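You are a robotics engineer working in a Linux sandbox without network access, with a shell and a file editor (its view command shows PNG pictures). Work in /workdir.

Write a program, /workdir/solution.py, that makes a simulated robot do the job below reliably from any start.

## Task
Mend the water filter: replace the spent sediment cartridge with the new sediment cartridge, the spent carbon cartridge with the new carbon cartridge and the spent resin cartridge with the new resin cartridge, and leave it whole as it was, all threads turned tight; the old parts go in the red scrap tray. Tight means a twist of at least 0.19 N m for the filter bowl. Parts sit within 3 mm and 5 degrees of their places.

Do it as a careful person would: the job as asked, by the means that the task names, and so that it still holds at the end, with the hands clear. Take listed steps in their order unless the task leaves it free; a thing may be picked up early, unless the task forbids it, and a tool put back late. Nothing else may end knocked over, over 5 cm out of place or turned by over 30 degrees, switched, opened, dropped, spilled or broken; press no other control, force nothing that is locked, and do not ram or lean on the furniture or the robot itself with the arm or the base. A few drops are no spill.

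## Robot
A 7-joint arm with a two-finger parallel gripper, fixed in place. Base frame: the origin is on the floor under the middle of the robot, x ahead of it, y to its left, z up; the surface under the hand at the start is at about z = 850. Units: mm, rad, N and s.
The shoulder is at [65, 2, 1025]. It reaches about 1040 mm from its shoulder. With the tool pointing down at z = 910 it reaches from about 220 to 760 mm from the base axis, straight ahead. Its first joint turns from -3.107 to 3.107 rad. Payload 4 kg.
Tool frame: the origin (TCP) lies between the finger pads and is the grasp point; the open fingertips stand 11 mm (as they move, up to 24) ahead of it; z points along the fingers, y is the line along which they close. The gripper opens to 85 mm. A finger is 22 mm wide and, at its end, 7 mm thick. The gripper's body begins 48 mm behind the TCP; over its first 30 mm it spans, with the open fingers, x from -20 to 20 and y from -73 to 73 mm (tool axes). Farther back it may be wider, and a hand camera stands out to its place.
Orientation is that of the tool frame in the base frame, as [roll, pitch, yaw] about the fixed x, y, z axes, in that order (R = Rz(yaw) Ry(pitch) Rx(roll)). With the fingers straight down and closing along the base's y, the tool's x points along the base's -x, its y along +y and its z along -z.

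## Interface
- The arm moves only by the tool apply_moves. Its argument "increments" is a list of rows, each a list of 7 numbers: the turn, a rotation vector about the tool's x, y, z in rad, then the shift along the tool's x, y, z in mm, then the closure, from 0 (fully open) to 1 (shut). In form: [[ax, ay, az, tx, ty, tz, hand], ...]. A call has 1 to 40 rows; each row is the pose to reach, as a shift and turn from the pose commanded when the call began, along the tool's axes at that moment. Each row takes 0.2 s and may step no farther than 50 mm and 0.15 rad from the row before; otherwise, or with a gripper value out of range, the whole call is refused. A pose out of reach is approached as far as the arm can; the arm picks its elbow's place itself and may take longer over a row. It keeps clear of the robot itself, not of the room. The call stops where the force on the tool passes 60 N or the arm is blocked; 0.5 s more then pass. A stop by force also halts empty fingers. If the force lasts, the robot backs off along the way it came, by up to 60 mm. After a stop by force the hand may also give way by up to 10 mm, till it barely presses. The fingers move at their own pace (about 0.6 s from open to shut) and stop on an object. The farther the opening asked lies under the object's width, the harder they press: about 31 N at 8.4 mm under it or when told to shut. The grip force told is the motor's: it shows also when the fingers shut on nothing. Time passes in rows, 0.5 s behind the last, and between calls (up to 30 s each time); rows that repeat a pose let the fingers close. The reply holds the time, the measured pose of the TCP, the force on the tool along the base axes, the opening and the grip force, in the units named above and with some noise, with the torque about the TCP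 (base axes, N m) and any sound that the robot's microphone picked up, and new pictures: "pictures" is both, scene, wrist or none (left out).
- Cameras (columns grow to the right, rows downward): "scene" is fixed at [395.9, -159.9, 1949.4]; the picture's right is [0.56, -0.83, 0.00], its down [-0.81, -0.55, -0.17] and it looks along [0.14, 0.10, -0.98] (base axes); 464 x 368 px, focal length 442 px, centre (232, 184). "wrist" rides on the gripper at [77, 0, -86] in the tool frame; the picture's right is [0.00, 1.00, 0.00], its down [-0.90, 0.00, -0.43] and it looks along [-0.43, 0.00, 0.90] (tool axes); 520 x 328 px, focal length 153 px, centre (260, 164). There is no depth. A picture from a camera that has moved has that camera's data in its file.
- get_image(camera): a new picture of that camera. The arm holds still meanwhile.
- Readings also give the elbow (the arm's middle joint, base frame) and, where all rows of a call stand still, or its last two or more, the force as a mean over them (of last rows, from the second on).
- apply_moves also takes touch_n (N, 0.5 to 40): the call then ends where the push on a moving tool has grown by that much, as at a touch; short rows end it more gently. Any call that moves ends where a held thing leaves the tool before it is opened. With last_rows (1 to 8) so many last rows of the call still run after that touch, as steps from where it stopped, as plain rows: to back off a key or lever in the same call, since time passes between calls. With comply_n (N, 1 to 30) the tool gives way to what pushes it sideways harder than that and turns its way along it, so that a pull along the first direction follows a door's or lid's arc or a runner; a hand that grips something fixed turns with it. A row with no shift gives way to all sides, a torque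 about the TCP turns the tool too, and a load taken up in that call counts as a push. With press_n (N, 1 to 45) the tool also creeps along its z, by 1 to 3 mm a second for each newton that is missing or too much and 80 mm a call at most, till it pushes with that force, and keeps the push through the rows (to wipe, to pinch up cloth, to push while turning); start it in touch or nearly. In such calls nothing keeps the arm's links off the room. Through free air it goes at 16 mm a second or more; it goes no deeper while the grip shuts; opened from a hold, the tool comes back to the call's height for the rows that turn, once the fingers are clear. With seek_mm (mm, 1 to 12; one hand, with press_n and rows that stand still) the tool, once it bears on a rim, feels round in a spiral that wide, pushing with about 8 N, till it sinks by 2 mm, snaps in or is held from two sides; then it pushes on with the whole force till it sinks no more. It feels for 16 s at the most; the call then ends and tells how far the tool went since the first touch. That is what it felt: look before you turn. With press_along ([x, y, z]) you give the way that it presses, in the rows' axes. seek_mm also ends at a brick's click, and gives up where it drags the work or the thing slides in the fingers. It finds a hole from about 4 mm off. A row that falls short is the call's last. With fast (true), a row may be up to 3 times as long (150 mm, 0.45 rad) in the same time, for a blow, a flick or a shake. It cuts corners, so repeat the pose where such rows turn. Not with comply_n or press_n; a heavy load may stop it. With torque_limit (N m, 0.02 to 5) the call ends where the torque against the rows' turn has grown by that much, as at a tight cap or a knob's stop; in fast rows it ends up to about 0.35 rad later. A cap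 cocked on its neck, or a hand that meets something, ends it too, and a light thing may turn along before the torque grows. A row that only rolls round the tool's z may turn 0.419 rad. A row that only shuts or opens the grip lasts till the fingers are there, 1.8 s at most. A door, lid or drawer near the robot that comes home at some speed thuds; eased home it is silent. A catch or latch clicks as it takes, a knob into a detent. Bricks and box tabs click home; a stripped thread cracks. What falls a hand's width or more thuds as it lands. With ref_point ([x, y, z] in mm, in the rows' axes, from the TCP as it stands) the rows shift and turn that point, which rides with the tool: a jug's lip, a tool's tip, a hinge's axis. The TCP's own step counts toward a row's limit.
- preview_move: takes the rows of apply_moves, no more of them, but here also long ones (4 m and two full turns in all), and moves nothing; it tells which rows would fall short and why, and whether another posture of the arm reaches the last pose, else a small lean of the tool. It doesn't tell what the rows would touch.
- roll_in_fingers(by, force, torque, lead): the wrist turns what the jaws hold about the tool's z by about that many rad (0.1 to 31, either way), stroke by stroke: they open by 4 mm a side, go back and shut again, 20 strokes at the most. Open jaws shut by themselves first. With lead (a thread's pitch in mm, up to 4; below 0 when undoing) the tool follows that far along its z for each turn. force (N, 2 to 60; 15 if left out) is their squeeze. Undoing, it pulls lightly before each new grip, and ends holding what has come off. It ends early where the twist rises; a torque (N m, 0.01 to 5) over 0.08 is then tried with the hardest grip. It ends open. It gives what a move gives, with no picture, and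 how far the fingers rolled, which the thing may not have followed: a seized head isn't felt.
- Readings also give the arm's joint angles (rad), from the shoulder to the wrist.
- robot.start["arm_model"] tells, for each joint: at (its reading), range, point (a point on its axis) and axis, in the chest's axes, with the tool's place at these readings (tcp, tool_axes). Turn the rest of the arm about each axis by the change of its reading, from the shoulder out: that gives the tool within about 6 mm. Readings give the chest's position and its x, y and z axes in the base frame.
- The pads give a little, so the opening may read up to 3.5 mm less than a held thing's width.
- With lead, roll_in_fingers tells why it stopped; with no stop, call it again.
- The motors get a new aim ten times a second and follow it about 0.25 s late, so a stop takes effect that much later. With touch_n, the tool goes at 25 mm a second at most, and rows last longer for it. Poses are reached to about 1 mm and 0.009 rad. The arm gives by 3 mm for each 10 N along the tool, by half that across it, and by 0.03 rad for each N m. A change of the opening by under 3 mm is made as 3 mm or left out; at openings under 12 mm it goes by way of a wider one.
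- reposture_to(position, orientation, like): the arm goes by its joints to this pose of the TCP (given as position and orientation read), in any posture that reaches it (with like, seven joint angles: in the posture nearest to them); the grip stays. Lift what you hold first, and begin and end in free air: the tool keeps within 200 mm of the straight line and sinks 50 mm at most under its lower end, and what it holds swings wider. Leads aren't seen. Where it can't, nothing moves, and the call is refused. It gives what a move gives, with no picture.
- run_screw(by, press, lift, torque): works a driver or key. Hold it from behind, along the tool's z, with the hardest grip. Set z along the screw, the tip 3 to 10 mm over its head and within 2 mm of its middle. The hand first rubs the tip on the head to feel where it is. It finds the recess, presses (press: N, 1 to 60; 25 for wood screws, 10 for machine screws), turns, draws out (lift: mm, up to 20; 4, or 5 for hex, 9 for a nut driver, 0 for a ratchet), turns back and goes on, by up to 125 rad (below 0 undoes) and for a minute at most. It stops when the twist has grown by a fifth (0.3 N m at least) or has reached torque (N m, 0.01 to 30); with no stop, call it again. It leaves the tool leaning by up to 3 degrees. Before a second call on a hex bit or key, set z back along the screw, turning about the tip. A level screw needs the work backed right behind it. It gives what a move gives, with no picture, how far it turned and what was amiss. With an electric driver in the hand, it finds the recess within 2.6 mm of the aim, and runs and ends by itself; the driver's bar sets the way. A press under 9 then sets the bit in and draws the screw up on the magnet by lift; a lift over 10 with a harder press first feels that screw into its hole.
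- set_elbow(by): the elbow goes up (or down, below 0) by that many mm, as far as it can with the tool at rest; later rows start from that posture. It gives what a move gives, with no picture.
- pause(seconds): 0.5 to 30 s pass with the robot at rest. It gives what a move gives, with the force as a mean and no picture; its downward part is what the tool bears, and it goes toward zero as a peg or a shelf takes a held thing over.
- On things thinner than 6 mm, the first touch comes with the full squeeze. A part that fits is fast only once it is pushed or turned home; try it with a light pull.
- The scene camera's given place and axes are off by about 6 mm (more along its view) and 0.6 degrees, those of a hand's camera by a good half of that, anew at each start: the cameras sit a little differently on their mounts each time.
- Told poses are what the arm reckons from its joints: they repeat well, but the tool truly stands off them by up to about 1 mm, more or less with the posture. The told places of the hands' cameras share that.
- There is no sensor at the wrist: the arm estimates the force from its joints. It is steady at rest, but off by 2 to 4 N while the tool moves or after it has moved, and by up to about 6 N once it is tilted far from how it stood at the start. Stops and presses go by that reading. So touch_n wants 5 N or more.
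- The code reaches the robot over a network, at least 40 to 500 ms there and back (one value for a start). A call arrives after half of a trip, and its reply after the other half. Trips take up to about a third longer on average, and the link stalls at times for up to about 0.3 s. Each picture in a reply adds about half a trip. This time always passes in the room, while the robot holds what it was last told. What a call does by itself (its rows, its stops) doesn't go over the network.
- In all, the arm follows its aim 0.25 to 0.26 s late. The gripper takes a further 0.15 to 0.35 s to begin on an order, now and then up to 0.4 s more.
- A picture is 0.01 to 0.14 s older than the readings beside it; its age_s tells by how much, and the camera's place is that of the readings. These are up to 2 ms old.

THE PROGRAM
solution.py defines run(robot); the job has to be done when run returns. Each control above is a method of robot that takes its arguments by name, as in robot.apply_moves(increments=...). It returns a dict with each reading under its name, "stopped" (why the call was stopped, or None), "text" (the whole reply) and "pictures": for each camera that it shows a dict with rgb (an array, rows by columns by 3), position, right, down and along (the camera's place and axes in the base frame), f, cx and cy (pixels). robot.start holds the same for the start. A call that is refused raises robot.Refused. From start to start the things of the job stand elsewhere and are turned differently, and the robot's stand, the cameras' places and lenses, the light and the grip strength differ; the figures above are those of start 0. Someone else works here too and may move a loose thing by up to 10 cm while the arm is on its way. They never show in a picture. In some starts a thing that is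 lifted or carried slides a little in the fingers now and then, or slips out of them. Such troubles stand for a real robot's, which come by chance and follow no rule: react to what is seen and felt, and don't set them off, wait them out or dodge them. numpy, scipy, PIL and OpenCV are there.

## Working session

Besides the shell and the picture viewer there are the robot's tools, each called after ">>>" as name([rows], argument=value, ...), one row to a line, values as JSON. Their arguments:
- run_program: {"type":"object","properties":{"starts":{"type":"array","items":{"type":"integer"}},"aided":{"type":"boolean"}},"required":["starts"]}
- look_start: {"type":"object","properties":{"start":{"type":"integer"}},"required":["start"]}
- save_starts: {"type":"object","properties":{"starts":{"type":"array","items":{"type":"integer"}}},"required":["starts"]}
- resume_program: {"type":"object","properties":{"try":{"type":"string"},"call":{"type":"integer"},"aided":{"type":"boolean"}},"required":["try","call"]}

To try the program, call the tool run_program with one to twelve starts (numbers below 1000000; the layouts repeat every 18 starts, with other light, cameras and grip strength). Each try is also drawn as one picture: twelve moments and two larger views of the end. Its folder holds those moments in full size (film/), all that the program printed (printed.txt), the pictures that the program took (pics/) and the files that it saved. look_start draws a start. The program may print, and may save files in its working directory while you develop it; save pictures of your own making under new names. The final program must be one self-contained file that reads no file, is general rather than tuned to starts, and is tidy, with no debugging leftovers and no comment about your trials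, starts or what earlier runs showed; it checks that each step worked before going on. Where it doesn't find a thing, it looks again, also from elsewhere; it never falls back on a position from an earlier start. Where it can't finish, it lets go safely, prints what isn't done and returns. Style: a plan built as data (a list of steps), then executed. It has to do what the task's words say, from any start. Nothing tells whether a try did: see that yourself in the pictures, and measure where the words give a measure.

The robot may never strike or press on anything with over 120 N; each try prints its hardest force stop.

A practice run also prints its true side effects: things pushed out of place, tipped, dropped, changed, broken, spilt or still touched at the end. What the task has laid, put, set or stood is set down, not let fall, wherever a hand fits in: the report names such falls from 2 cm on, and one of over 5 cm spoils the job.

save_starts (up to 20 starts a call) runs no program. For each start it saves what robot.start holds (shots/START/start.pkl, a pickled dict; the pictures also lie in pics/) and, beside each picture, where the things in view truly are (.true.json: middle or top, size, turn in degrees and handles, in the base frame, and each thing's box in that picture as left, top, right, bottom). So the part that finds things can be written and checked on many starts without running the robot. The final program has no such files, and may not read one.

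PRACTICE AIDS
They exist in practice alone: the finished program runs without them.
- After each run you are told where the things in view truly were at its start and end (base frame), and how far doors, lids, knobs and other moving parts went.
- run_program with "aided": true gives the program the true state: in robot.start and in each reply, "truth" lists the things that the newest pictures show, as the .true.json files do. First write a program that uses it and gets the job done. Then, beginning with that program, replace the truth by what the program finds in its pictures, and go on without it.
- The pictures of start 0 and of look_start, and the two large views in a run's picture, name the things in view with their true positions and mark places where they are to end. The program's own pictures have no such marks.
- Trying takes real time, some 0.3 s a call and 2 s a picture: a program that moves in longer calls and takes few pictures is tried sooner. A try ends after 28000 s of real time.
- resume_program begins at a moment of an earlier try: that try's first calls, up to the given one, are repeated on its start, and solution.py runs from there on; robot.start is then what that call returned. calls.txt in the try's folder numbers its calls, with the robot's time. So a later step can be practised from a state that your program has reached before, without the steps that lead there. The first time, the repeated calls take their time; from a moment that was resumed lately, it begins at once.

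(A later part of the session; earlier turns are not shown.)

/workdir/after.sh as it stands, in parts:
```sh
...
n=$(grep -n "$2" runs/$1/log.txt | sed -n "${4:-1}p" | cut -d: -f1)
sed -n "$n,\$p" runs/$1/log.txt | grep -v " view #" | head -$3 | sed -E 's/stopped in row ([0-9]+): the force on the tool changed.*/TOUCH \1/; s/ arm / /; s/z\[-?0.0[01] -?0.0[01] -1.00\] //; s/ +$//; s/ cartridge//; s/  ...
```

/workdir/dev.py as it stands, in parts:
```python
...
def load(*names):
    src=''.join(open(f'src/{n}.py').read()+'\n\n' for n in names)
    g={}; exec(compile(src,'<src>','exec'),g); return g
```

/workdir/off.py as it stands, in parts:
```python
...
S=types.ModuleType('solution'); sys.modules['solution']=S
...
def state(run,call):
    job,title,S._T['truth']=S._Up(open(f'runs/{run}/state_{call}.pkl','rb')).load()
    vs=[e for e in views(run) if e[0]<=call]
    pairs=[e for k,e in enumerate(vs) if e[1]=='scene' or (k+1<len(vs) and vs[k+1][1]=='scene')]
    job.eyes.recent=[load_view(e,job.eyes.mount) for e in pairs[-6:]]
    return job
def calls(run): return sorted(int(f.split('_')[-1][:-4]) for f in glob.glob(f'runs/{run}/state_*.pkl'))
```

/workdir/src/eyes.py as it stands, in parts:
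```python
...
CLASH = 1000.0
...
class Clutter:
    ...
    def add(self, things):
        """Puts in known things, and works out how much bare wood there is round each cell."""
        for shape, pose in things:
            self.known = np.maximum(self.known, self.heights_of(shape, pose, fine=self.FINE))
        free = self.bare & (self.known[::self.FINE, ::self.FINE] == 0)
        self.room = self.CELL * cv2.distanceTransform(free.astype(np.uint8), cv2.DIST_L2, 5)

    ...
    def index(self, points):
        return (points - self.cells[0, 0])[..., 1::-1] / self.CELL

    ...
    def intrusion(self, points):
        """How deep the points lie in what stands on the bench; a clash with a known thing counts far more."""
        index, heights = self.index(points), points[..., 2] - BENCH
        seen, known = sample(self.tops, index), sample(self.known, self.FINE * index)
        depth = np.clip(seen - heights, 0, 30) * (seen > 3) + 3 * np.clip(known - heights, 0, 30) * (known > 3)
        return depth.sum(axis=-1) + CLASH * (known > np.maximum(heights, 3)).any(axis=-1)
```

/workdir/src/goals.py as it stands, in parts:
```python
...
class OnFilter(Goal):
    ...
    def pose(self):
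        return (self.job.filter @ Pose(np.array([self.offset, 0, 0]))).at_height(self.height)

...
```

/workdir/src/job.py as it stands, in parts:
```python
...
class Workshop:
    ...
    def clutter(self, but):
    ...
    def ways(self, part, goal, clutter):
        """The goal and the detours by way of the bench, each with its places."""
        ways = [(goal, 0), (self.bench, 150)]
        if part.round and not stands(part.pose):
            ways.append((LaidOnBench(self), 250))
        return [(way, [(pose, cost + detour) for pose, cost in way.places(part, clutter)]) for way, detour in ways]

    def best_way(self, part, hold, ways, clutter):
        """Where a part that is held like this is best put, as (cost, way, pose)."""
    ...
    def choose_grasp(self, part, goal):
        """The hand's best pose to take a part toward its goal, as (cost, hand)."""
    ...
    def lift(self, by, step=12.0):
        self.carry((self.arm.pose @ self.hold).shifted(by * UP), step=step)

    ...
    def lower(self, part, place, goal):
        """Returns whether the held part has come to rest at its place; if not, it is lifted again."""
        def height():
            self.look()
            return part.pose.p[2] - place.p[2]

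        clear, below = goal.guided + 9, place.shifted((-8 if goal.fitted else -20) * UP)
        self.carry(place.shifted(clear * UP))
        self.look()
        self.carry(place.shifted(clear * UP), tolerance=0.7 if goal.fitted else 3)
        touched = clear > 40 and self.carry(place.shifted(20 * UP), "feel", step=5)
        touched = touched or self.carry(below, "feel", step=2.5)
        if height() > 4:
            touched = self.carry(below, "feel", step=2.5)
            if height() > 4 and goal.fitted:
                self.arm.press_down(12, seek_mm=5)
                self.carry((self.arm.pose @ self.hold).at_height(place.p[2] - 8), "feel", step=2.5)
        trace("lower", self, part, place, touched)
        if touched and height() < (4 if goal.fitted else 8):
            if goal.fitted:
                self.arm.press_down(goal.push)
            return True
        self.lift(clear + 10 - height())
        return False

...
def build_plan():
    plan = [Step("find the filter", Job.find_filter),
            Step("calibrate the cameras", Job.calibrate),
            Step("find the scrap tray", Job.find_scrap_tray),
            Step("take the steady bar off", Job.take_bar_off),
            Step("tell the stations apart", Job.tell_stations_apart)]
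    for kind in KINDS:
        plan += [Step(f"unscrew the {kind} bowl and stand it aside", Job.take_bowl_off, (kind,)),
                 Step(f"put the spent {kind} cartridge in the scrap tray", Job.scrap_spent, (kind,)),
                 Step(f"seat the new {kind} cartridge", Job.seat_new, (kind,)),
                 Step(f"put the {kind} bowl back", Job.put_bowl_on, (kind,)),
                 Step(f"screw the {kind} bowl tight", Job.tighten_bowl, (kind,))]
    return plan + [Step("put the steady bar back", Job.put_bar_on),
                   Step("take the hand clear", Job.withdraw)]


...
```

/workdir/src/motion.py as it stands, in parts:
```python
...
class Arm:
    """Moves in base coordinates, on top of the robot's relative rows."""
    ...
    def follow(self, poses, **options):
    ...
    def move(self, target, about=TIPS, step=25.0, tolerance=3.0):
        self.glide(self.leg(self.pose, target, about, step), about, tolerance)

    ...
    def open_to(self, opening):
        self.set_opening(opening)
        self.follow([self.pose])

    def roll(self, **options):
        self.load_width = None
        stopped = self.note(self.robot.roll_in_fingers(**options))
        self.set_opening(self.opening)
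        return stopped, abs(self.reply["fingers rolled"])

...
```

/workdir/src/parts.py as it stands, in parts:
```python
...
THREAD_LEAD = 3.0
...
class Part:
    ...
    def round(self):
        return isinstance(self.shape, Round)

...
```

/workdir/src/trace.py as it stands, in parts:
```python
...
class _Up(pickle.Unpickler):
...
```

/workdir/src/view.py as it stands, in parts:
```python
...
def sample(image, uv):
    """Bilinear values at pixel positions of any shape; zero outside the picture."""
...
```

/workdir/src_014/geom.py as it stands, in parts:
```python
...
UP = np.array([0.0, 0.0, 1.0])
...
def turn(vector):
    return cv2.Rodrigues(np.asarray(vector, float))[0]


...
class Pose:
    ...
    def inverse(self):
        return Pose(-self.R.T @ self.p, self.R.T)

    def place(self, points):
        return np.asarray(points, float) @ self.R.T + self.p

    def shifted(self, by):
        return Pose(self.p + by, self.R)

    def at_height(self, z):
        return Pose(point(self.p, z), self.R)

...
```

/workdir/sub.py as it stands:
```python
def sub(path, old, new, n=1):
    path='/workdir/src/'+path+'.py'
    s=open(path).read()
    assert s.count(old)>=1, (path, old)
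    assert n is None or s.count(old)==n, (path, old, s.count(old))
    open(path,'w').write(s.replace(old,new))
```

```bash
cd /workdir && for r in runs/013_* runs/014_* runs/016_* runs/017_*; do echo -n "${r#runs/} "; grep " filter 0\.\| filter 1\." $r/log.txt | sed -E 's/.* h(-?[0-9.]+) .*/\1/' | awk 'NR==1{a=$1} {d=$1-a; if(d>180)d-=360; if(d<-180)d+=360; if (NR==1 || (d-l)>1.5 || (l-d)>1.5) printf "%.0f ", d; l=d}'; echo; done | awk 'NF>2'
cat > src/exp1.py <<'E'
def _run(robot):
    arm=Arm(robot)
    def base():
        r=robot.get_image(camera='scene')
        return [(t['centre'],t.get('turn',t.get('yaw'))) for t in r['truth'] if t['name']=='water filter base']
    print(base(), [t for t in robot.get_image(camera='scene')['truth'] if t['name']=='water filter base'])
    t0=robot.start['clock']
    print(arm.roll(by=24, force=30, lead=THREAD_LEAD, torque=0.08), arm.reply['clock']-t0, arm.reply['moment'], base())
    print(arm.reply['text'][:900])
    arm.open_to(0)
    print(arm.reply['moment'],arm.joints[6])
    for k in range(14):
        poses=[arm.pose @ Pose(np.zeros(3), turn(a*UP)) for a in (0.025,0.05,0.05,0.05)]
        arm.follow(poses)
        print(k,round(arm.joints[6],3),arm.reply['moment'][2],base())
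E
python3 build.py exp1
```

```text
014_start13 0 -6 
017_start13 0 -6 -14 
1961 lines
```

>>> resume_program(try="017_start13", call=194, aided=true)

```text
start 13: the program ran to its end; ended at 451 s after 33 calls; force stops 0; side effects: wfilter bowl is still touched; picture: runs/018_start13/film.png
truly, at the start (base frame, mm): water filter base middle [508.0, -51.0, 876.0], turned -87.0 degrees; new sediment cartridge middle [665.0, 228.0, 896.0], turned -23.0 degrees; new carbon cartridge middle [585.0, 361.0, 901.0], turned -176.0 degrees; new resin cartridge middle [488.0, 328.0, 896.0], turned -69.0 degrees; steady bar middle [508.0, -51.0, 995.0], turned -87.0 degrees; filter bowl middle [504.0, 31.0, 943.0], turned -87.0 degrees; filter bowl middle [508.0, -51.0, 943.0], turned -87.0 degrees; filter bowl middle [513.0, -133.0, 943.0], turned -87.0 degrees; spent sediment cartridge middle [504.0, 31.0, 932.0], turned -87.0 degrees; spent carbon cartridge middle [508.0, -51.0, 932.0], turned -87.0 degrees; spent resin cartridge middle [513.0, -133.0, 932.0], turned -87.0 degrees; red scrap tray top [621.0, -310.0, 854.0], turned -91.0 degrees; toilet roll middle [285.0, 40.0, 900.0], turned -77.0 degrees; guest soap middle [285.0, 240.0, 862.0], turned -88.0 degrees; empty shampoo bottle middle [385.0, -140.0, 907.0], turned -93.0 degrees; amber shade middle [345.0, 360.0, 857.0], turned -89.0 degrees
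truly, at the end (base frame, mm): water filter base middle [503.0, -52.0, 877.0], turned -85.0 degrees; new sediment cartridge middle [495.0, 29.0, 933.0], turned -61.0 degrees; new carbon cartridge middle [585.0, 361.0, 901.0], turned -176.0 degrees; new resin cartridge middle [488.0, 328.0, 896.0], turned -69.0 degrees; steady bar middle [432.0, -361.0, 858.0], turned -86.0 degrees; filter bowl middle [494.0, 29.0, 944.0], turned -11.0 degrees; filter bowl middle [501.0, -52.0, 944.0], turned -85.0 degrees; filter bowl middle [508.0, -134.0, 944.0], turned -85.0 degrees; spent sediment cartridge middle [602.0, -243.0, 900.0], turned -115.0 degrees; spent carbon cartridge middle [501.0, -52.0, 933.0], turned -85.0 degrees; spent resin cartridge middle [509.0, -134.0, 933.0], turned -85.0 degrees; red scrap tray top [621.0, -310.0, 854.0], turned -91.0 degrees; empty shampoo bottle middle [385.0, -140.0, 907.0], turned -93.0 degrees; toilet roll middle [285.0, 40.0, 900.0], turned -77.0 degrees; nail lamp start button middle [767.0, -51.0, 958.0], slid to -0.0 (shut 0.0, open 3.0); new cartridge tray middle [570.0, 290.0, 854.0], turned -90.0 degrees
truly, parts that move: nail lamp start button slides from 0 (shut) to 3 (open) mm: -0 at the start, -0 to -0 on the way, -0 at the end; uv sanitizer lid turns from 0 (shut) to 105 (open) degrees: -0 at the start, -0 to -0 on the way, -0 at the end; uv sanitizer start button slides from 0 (shut) to 3 (open) mm: -0 at the start, -0 to -0 on the way, -0 at the end; battery tester button slides from 0 (shut) to 3 (open) mm: -0 at the start, -0 to -0 on the way, -0 at the end
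[([507.0, -51.0, 876.0], -86.0)] [{'name': 'water filter base', 'centre': [507.0, -51.0, 876.0], 'size': [268.0, 92.0, 52.0], 'yaw': -86.0, 'tilt': 0, 'foot_top_z': [850.0, 902.0]}]
('', 14.661) 62.80000000000001 [0.12, 0.26, 0.09] [([507.0, -51.0, 876.0], -86.0)]
clock: 418.5
position: [501.7, 30.3, 979.5]
orientation: [-3.136, 0.002, 2.615]
contact_force: [2.3, -1.1, 1.0]
mean force: [2.1, -1.25, 0.91]
moment: [0.12, 0.26, 0.09]
opening: 73.1
finger_force: 0.0
joint angles: [0.878, 0.705, 1.412, 1.637, -0.7, 1.415, -3.054]
elbow: [245.9, 207.2, 1340.9]
chest position: [0.1, -0.1, 1024.7]
chest axes: [[1.0, 0.0, 0.0], [0.0, 1.0, 0.0], [0.0, 0.0, 1.0]]
fingers rolled: 14.661
strokes: 5
[0.15, 0.17, 0.1] -3.054
0 -3.058 0.17 [([507.0, -51.0, 876.0], -86.0)]
1 -3.058 0.12 [([507.0, -51.0, 876.0], -86.0)]
2 -3.056 0.15 [([507.0, -51.0, 876.0], -86.0)]
3 -3.054 0.15 [([507.0, -51.0, 876.0], -86.0)]
4 -3.058 0.25 [([507.0, -51.0, 876.0], -86.0)]
5 -3.058 0.33 [([507.0, -51.0, 876.0], -86.0)]
6 -3.054 0.24 [([507.0, -51.0, 876.0], -86.0)]
7 -3.061 0.31 [([507.0, -51.0, 876.0], -86.0)]
8 -3.06 0.33 [([507.0, -51.0, 876.0], -86.0)]
9 -3.067 0.25 [([507.0, -51.0, 876.0], -86.0)]
10 -3.067 0.27 [([507.0, -51.0, 877.0], -86.0)]
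11 -3.07 0.23 [([505.0, -51.0, 877.0], -86.0)]
12 -3.068 0.18 [([504.0, -52.0, 877.0], -85.0)]
13 -3.075 0.14 [([503.0, -52.0, 877.0], -85.0)]
```

```bash
cd /workdir && for r in runs/017_start{13,1,22,29,27}; do echo $r; grep -B1 "torque asked" $r/log.txt | grep " arm " | sed -E 's/ z\[[^]]*\]//; s/the twist.*for//' | cut -c1-150; done
```

```text
runs/017_start13
 355.7 arm #194 [501.9 31.0 986.0] o49.3 F[1 -1 -1] M0.20 q[-0.09 0.38 -0.23 1.59 0.10 1.18 1.41]  
 433.1 arm #195 [502.0 31.4 978.0] o73.1 F[1 -2 -0] M0.16 q[0.43 0.41 0.51 1.62 -0.20 1.18 -0.54]  15.341
 721.0 arm #353 [498.4 -51.1 986.3] o49.6 F[2 -0 -1] M0.04 q[-0.04 0.37 0.11 1.60 -0.04 1.18 1.55]  
 798.0 arm #354 [499.2 -51.2 978.4] o73.4 F[1 -1 -2] M0.06 q[0.26 0.39 0.52 1.64 -0.20 1.16 -0.55]  15.341
1084.1 arm #511 [482.0 -130.4 985.7] o50.0 F[1 -1 0] M0.01 q[-0.23 0.37 0.11 1.60 -0.04 1.18 1.54]  
1159.8 arm #512 [481.7 -130.5 979.9] o74.1 F[2 1 -2] M0.10 q[0.07 0.41 0.54 1.61 -0.22 1.20 -0.57]  15.446
runs/017_start1
 290.1 arm #195 [594.8 -50.3 985.4] o49.7 F[1 -1 0] M-0.09 q[-0.24 0.60 -0.27 1.24 0.15 1.31 1.40]  
 364.1 arm #196 [595.1 -51.3 979.0] o73.6 F[-1 0 0] M-0.08 q[0.02 0.59 0.21 1.26 -0.12 1.29 -0.69]  15.865
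 593.6 arm #349 [608.4 -131.8 985.4] o49.1 F[-0 -2 0] M0.01 q[-0.34 0.67 -0.20 1.11 0.13 1.37 1.42]  
 667.2 arm #350 [608.3 -132.5 979.9] o72.8 F[-0 1 -0] M-0.08 q[-0.13 0.67 0.22 1.13 -0.14 1.37 -0.59]  15.708
 899.0 arm #504 [621.6 -213.2 986.1] o49.1 F[-0 1 0] M0.13 q[-0.41 0.76 -0.10 0.93 0.07 1.46 1.47]  
 972.9 arm #505 [621.6 -213.3 981.0] o72.8 F[-0 -0 -0] M0.09 q[-0.28 0.76 0.22 0.94 -0.16 1.46 -0.53]  15.516
runs/017_start22
 361.2 arm #195 [519.9 33.7 985.4] o49.6 F[-0 -0 -0] M0.09 q[-0.19 0.44 -0.39 1.53 0.17 1.20 1.34]  
 438.1 arm #196 [519.8 33.1 978.5] o73.2 F[-0 -1 1] M0.05 q[0.41 0.44 0.51 1.56 -0.24 1.20 -0.56]  15.778
 726.0 arm #350 [510.2 -48.2 985.6] o49.2 F[1 0 -1] M-0.04 q[-0.09 0.39 0.03 1.57 -0.01 1.18 1.51]  
 801.7 arm #351 [510.1 -48.2 978.7] o73.2 F[0 2 -0] M0.05 q[0.26 0.41 0.53 1.60 -0.21 1.17 -0.56]  15.341
1091.1 arm #504 [499.7 -129.8 986.0] o50.0 F[0 -0 -1] M0.05 q[-0.26 0.40 0.04 1.55 -0.02 1.19 1.51]  
1167.8 arm #505 [499.9 -130.1 979.1] o74.4 F[1 0 0] M-0.04 q[0.09 0.44 0.56 1.57 -0.24 1.20 -0.65]  15.778
runs/017_start29
 311.5 arm #196 [503.0 -2.5 985.4] o48.8 F[-0 1 0] M-0.02 q[-0.18 0.39 -0.25 1.59 0.11 1.18 1.40]  
 387.8 arm #197 [503.6 -1.9 978.5] o73.2 F[-0 -1 0] M-0.14 q[0.34 0.41 0.50 1.61 -0.21 1.19 -0.56]  15.341
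 636.2 arm #352 [537.3 -77.0 985.8] o49.6 F[0 0 1] M0.17 q[-0.28 0.48 -0.18 1.44 0.08 1.24 1.44]  
 710.5 arm #353 [537.8 -76.6 979.0] o74.4 F[-0 -0 -0] M-0.19 q[0.03 0.48 0.31 1.46 -0.16 1.24 -0.58]  15.603
 958.5 arm #507 [570.8 -151.5 985.4] o50.0 F[0 1 -0] M0.12 q[-0.41 0.59 -0.22 1.25 0.12 1.31 1.42]  
1033.8 arm #508 [570.9 -151.3 978.7] o74.8 F[0 1 1] M0.12 q[-0.13 0.59 0.30 1.27 -0.18 1.31 -0.80]  15.882
runs/017_start27
 310.3 arm #196 [551.0 128.6 985.8] o49.8 F[-0 1 -1] M0.07 q[0.13 0.52 -0.21 1.37 0.11 1.25 1.42]  
 386.5 arm #197 [550.2 127.8 979.5] o73.0 F[-0 1 -0] M-0.05 q[0.43 0.52 0.29 1.40 -0.15 1.23 -0.58]  15.603
 637.3 arm #354 [531.0 49.0 985.8] o50.2 F[-0 0 -1] M-0.20 q[0.02 0.45 -0.13 1.49 0.07 1.21 1.44]  
 713.4 arm #355 [531.2 48.5 979.5] o74.5 F[-1 -0 -2] M-0.02 q[0.31 0.46 0.32 1.50 -0.14 1.21 -0.62]  15.603
 961.9 arm #510 [510.4 -29.9 986.2] o49.0 F[-2 -0 -2] M-0.03 q[-0.19 0.40 -0.17 1.56 0.08 1.19 1.43]  
1038.2 arm #511 [509.5 -31.3 979.3] o73.3 F[-1 1 -2] M0.05 q[0.29 0.41 0.51 1.61 -0.20 1.17 -0.56]  15.76
```

```bash
cd /workdir && cat > src/exp1.py <<'E'
def _run(robot):
    arm=Arm(robot)
    def base():
        r=robot.get_image(camera='scene')
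        return [(t['centre'],t['yaw']) for t in r['truth'] if t['name']=='water filter base'], [t['yaw'] for t in r['truth'] if t['name']=='filter bowl'][:1]
    p0=arm.pose; print('grip',robot.start['finger_force'])
    print(arm.roll(by=24, force=30, lead=THREAD_LEAD, torque=0.35), arm.reply['moment'], base())
    arm.move(p0.at_height(arm.pose.p[2]),tolerance=1)
    arm.open_to(0)
    print(arm.reply['moment'],arm.joints[6])
    for k in range(12):
        poses=[arm.pose @ Pose(np.zeros(3), turn(a*UP)) for a in (0.015,0.03,0.03,0.03)]
        arm.follow(poses)
        print(k,round(arm.pose.heading,3),arm.reply['moment'][2],base())
    arm.open_to(70)
E
python3 build.py exp1
```

```text
1961 lines
```

>>> resume_program(try="017_start13", call=194, aided=true)

```text
start 13: the program ran to its end; ended at 468 s after 30 calls; force stops 0; side effects: none; picture: runs/019_start13/film.png
truly, at the start (base frame, mm): water filter base middle [508.0, -51.0, 876.0], turned -87.0 degrees; new sediment cartridge middle [665.0, 228.0, 896.0], turned -23.0 degrees; new carbon cartridge middle [585.0, 361.0, 901.0], turned -176.0 degrees; new resin cartridge middle [488.0, 328.0, 896.0], turned -69.0 degrees; steady bar middle [508.0, -51.0, 995.0], turned -87.0 degrees; filter bowl middle [504.0, 31.0, 943.0], turned -87.0 degrees; filter bowl middle [508.0, -51.0, 943.0], turned -87.0 degrees; filter bowl middle [513.0, -133.0, 943.0], turned -87.0 degrees; spent sediment cartridge middle [504.0, 31.0, 932.0], turned -87.0 degrees; spent carbon cartridge middle [508.0, -51.0, 932.0], turned -87.0 degrees; spent resin cartridge middle [513.0, -133.0, 932.0], turned -87.0 degrees; red scrap tray top [621.0, -310.0, 854.0], turned -91.0 degrees; toilet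 roll middle [285.0, 40.0, 900.0], turned -77.0 degrees; guest soap middle [285.0, 240.0, 862.0], turned -88.0 degrees; empty shampoo bottle middle [385.0, -140.0, 907.0], turned -93.0 degrees; amber shade middle [345.0, 360.0, 857.0], turned -89.0 degrees
truly, at the end (base frame, mm): water filter base middle [484.0, -50.0, 876.0], turned -104.0 degrees; new sediment cartridge middle [503.0, 29.0, 932.0], turned -79.0 degrees; new carbon cartridge middle [585.0, 361.0, 901.0], turned -176.0 degrees; new resin cartridge middle [488.0, 328.0, 896.0], turned -69.0 degrees; steady bar middle [432.0, -361.0, 858.0], turned -86.0 degrees; filter bowl middle [503.0, 30.0, 943.0], turned -59.0 degrees; filter bowl middle [484.0, -50.0, 943.0], turned -104.0 degrees; filter bowl middle [464.0, -130.0, 943.0], turned -104.0 degrees; spent sediment cartridge middle [602.0, -243.0, 900.0], turned -115.0 degrees; spent carbon cartridge middle [484.0, -50.0, 932.0], turned -103.0 degrees; spent resin cartridge middle [465.0, -130.0, 932.0], turned -102.0 degrees; red scrap tray top [621.0, -310.0, 854.0], turned -91.0 degrees; empty shampoo bottle middle [384.0, -140.0, 907.0], turned -94.0 degrees; toilet roll middle [285.0, 40.0, 900.0], turned -77.0 degrees; nail lamp start button middle [767.0, -51.0, 958.0], slid to -0.0 (shut 0.0, open 3.0); new cartridge tray middle [570.0, 290.0, 854.0], turned -90.0 degrees
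truly, parts that move: nail lamp start button slides from 0 (shut) to 3 (open) mm: -0 at the start, -0 to -0 on the way, -0 at the end
grip 40.4
('the twist at the wrist rose to the torque asked for', 15.341) [0.0, -0.16, 0.18] ([([501.0, -52.0, 876.0], -91.0)], [-46.0])
[-0.03, 0.51, 0.16] 1.492
0 1.561 0.67 ([([501.0, -52.0, 876.0], -91.0)], [-47.0])
1 1.555 1.41 ([([501.0, -52.0, 876.0], -91.0)], [-47.0])
2 1.527 1.63 ([([501.0, -52.0, 876.0], -91.0)], [-47.0])
3 1.504 1.69 ([([501.0, -52.0, 876.0], -91.0)], [-47.0])
4 1.464 1.43 ([([499.0, -52.0, 876.0], -93.0)], [-48.0])
5 1.436 1.49 ([([497.0, -52.0, 876.0], -94.0)], [-50.0])
6 1.388 0.96 ([([493.0, -52.0, 876.0], -97.0)], [-52.0])
7 1.374 1.44 ([([492.0, -51.0, 876.0], -98.0)], [-53.0])
8 1.347 1.42 ([([490.0, -51.0, 876.0], -99.0)], [-54.0])
9 1.313 1.38 ([([488.0, -51.0, 876.0], -101.0)], [-56.0])
10 1.283 1.36 ([([486.0, -51.0, 876.0], -102.0)], [-58.0])
11 1.255 1.37 ([([484.0, -50.0, 876.0], -103.0)], [-59.0])
```

```bash
cd /workdir && F='s/ q\[[^]]*\]//; s/z\[-?0.0[01] -?0.0[01] -1.00\] //; s/stopped in row ([0-9]+): the force on the tool changed.*/TOUCH \1/'; sed -n 38,54p runs/017_start23/log.txt | grep -v " view #" | sed -E "$F" | cut -c1-170; echo; sed -n 650,668p runs/017_start32/log.txt | grep -v " view #" | sed -E "$F" | cut -c1-170; grep -h -A8 '"name": "\(toilet roll\|empty shampoo bottle\)"' shots/5/pics/*scene*.true.json | tr -d ' \n' | cut -c1-600
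```

```text
  39.7 measure steady bar 0.80 106 [635.7 -45.6 987.4] h80.1  ERR[-0.3 1.4 0.4] tilt0
  41.8 arm #26 [635.4 -45.5 1013.1] o33.9 F[-0 -0 1] M-0.20  
  41.8 hold steady bar 0.89 78 chg [-0.1 0.2 -0.4] hold [-0.2 0.1 26.1] ax[-0.002 -0.000 -1.000]  ERR[0.3 0.7 -0.0] tilt0
  43.1 arm #28 [635.3 -45.6 1029.4] o33.9 F[0 -1 -1] M-0.11  
  46.5 arm #29 [468.2 -132.3 1041.6] o33.9 F[-0 -0 -1] M-0.16  
  46.5 hold steady bar 0.91 81 chg [-0.3 0.1 0.6] hold [-0.4 0.2 25.5] ax[0.013 -0.000 -1.000]  ERR[-0.2 0.8 0.1] tilt0
  46.5 place steady bar [467.9 -132.1 850.0] h131.7 OnBench
  47.6 arm #31 [468.4 -132.0 1041.7] o33.9 F[-0 -1 -1] M-0.05  
  49.6 arm #32 [466.8 -132.1 897.1] o33.9 F[0 -1 0] M0.07  
  49.6 hold steady bar 0.92 82 chg [0.4 -0.1 0.0] hold [-0.1 -0.0 25.5] ax[0.011 -0.000 -1.000]  ERR[-0.1 0.8 0.6] tilt0
  50.8 arm #34 [468.2 -132.0 898.6] o33.9 F[0 -1 0] M-0.06  
  53.9 arm #35 [468.8 -132.4 876.4] o33.9 F[-0 -1 1] M0.09 TOUCH 13
  53.9 view MOVED empty shampoo bottle [385 -190 907] [-2 0 0] 0

 935.6 hold new resin cartridge 0.94 30 chg [0.2 -0.1 -1.0] hold [-47.5 0.6 70.5] ax[0.562 -0.000 -0.827]  ERR[-0.3 -0.2 0.2] tilt0
 935.6 place new resin cartridge [389.8 275.9 850.0] h62.8 OnBench
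 937.1 arm #466 [389.4 274.9 1100.2] z[0.26 0.50 -0.83] o37.1 F[1 0 -0] M0.00  
 939.2 arm #467 [388.5 276.1 956.2] z[0.26 0.50 -0.83] o37.1 F[1 2 -1] M0.21  
 939.2 hold new resin cartridge 1.00 32 chg [0.1 -0.0 -0.1] hold [-47.5 0.7 70.6] ax[0.562 -0.000 -0.827]  ERR[0.2 -0.9 0.1] tilt0
 940.6 arm #469 [389.3 276.3 957.7] z[0.26 0.50 -0.83] o37.1 F[1 2 -1] M0.21  
 943.8 arm #470 [389.3 276.0 935.3] z[0.26 0.50 -0.83] o37.1 F[2 1 1] M0.34 TOUCH 12
 943.8 hold new resin cartridge 0.91 31 chg [0.0 -0.0 1.1] hold [-46.9 0.7 69.7] ax[0.562 -0.000 -0.827]  ERR[0.1 -0.0 1.3] tilt0
 943.8 lower new resin cartridge [0.3 0.1 1.3] True
 943.8 hold new resin cartridge 1.00 31 chg [0.0 -0.0 -0.1] hold [-47.0 0.8 69.8] ax[0.562 -0.000 -0.827]  ERR[0.2 -0.0 1.2] tilt0
 945.7 arm #473 [389.5 275.7 935.8] z[0.25 0.50 -0.83] o50.9 F[2 1 2] M0.25  
 947.8 arm #474 [389.0 275.1 1012.4] z[0.25 0.50 -0.83] o50.9 F[1 1 -1] M0.03  
 947.8 view MOVED toilet roll [285 290 900] [-2 1 0] 0
 947.8 measure new resin cartridge 0.94 60 [389.5 275.3 850.9] h62.8  ERR[0.5 -0.7 0.9] tilt0
 951.0 arm #476 [370.4 260.0 1080.6] o84.8 F[0 1 -0] M-0.15  
{"time_s":0.0,"things":[{"name":"waterfilterbase","centre":[636.0,-47.0,876.0],"size":[268.0,92.0,52.0],"yaw":-100.0,"tilt":0,"foot_top_z":[850.0,902.0],"box":[160,103,264,185]},{"name":"newsedimentcartridge","centre":[664.0,179.0,896.0],"size":[38.0,38.0,92.0],"yaw":104.0,"tilt":0,"foot_top_z":[850.0,942.0],"box":[122,67,145,96]},{"name":"newcarboncartridge","centre":[496.0,164.0,901.0],"size":[38.0,38.0,92.0],"yaw":-96.0,"tilt":0,"foot_top_z":[855.0,947.0],"box":[90,132,116,157]},{"name":"newresincartridge","centre":[656.0,321.0,896.0],"size":[38.0,38.0,92.0],"yaw":143.0,"tilt":0,"foot_top_z
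```

```bash
cd /workdir && cat > e2.py <<'E'
from sub import sub
sub('eyes','''        """Puts in known things, and works out how much bare wood there is round each cell."""
''','''        """Puts in known things, and works out the berth for tall things and the bare wood round each cell."""
''')
sub('eyes','''        free = self.bare & (self.known''','''        self.berth = cv2.dilate((self.tops + 12) * (self.tops > 45), cv2.getStructuringElement(cv2.MORPH_ELLIPSE, (7, 7)))
        free = self.bare & (self.known''')
sub('eyes','''        return depth.sum(axis=-1) + CLASH''','''        depth += 0.4 * np.clip(sample(self.berth, index) - heights, 0, 20)
        return depth.sum(axis=-1) + CLASH''')
sub('job','''        clear, below = goal.guided + 9, place.shifted((-8 if goal.fitted else -20) * UP)
''','''        clear, depth, leeway = goal.guided + 9, *((8, 4) if goal.fitted else (20, 8))
        below = place.shifted(-depth * UP)
''')
sub('job','''        if touched and height() < (4 if goal.fitted else 8):
''','''        rest = height()
        if rest < leeway and (touched or rest > -leeway):
''')
sub('job','''        self.lift(clear + 10 - height())
''','''        self.lift(clear + 10 - rest)
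''')
E
python3 e2.py; python3 build.py; cat > t14.py <<'E'
from off import *
for run,title,name in (('017_start23','take the steady bar off','bar'),):
    for c in calls(run):
        j,t,_=S._Up(open(f'runs/{run}/state_{c}.pkl','rb')).load()
        if t==title: break
    job=state(run,c); part=job.bar
    S.trace=lambda *a:None
    cost,hand=job.choose_grasp(part,job.bench); hold=hand.inverse()@part.pose
    cl=job.clutter(part)
    print(cost,job.best_way(part,hold,job.ways(part,job.bench,cl),cl)[2].p, np.degrees(job.best_way(part,hold,job.ways(part,job.bench,cl),cl)[2].heading))
    i=np.rint(cl.index(np.array([385,-190,0.]))).astype(int)
    print(cl.tops[i[1]-8:i[1]+9,i[0]-9:i[0]+10].astype(int))
    print([t for t in S._T['truth'] if 'shampoo' in t['name'] or 'roll' in t['name']])
E
python3 t14.py; python3 - <<'E'
import json,glob
seen={}
for f in glob.glob('/workdir/shots/*/pics/*.true.json'):
    for t in json.load(open(f))['things']:
        if 'size' in t: seen[t['name']]=(t['size'],t.get('foot_top_z'))
for k,v in seen.items(): print(k,v)
E
```

```text
1948 lines
96.79803203069976 [377.9 119.9 850. ] 97.27459506780083
[[ 30  42 258 258   0   0   0   0   0   0   0   0   0   0   0   0   0   0
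    0]
 [ 30  54  54 258 258 258   6   6   6   0   0   0   0   0   0   0   0   0
    0]
 [ 30  42  66  66 258 258 258 258 258 258  42  42   0   0   0   0   0   0
    0]
 [ 30  42  54  78  78 258 258 258 258 258 258 258 258  90   0   0   0   0
    0]
 [ 30  42  54  78  90  90 258 258 258 258 258 258 258 258 102   0   0   0
    0]
 [ 30  42  54  66  90 102 102 258 258 258 258 258 258 258 114   0   0   0
    0]
 [ 30  42  54  66  78 102 114 114 126 258 258 258 258 258 258   0   0   0
    0]
 [ 30  42  54  66  90 102 114 114 126 138 258 258 258 258 258   0   0   0
    0]
 [ 30  42  54  66  90 102 114 126 126 138 150 258 258 258 258   0   0   0
    0]
 [ 18  42  54  66  90 102 114 126 126 138 150 162 258 258 258   0   0   0
    0]
 [  0  30  54  78  90 102 114 126 126 138 150 162 174 258 258   0   0   0
    0]
 [  0   0   0  66  90 102 114 126 138 138 150 162 174 186 258   0   0   0
    0]
 [  0   0   0   0   0 102 114 126 138 138 150 162 174 186 198   0   0   0
    0]
 [  0   0   0   0   0   0   0 126 138 138 150 162 174 186   0   0   0   0
    0]
 [  0   0   0   0   0   0   0   0   0   0   0   0   0   0   0   0   0   0
    0]
 [  0   0   0   0   0   0   0   0   0   0   0   0   0   0   0   0   0   0
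    0]
 [  0   0   0   0   0   0   0   0   0   0   0   0   0   0   0   0   0   0
    0]]
[{'name': 'empty shampoo bottle', 'centre': [385.0, -190.0, 907.0], 'size': [52.0, 52.0, 114.0], 'yaw': -93.0, 'tilt': 0, 'foot_top_z': [850.0, 964.0]}, {'name': 'toilet roll', 'centre': [285.0, -10.0, 900.0], 'size': [105.0, 103.0, 100.0], 'yaw': -77.0, 'tilt': 0, 'foot_top_z': [850.0, 950.0]}]
water filter base ([268.0, 92.0, 52.0], [850.0, 902.0])
new sediment cartridge ([38.0, 38.0, 92.0], [850.0, 942.0])
new carbon cartridge ([38.0, 38.0, 92.0], [850.0, 942.0])
new resin cartridge ([38.0, 38.0, 92.0], [850.0, 942.0])
steady bar ([208.0, 34.0, 16.0], [987.0, 1003.0])
filter bowl ([56.0, 56.0, 113.0], [886.0, 999.0])
spent sediment cartridge ([38.0, 38.0, 92.0], [886.0, 978.0])
spent carbon cartridge ([38.0, 38.0, 92.0], [886.0, 978.0])
spent resin cartridge ([38.0, 38.0, 92.0], [886.0, 978.0])
red scrap tray ([196.0, 116.0], None)
empty shampoo bottle ([52.0, 52.0, 114.0], [850.0, 964.0])
toilet roll ([105.0, 103.0, 100.0], [850.0, 950.0])
guest soap ([44.0, 68.0, 24.0], [850.0, 874.0])
amber shade ([58.0, 58.0, 14.0], [850.0, 864.0])
new cartridge tray ([240.0, 90.0, 9.0], [850.0, 859.0])
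gold ring ([23.0, 23.0, 6.0], [854.0, 860.0])
```

```bash
cd /workdir && cp -r src src_017 && python3 build.py drop
```

```text
1985 lines
```

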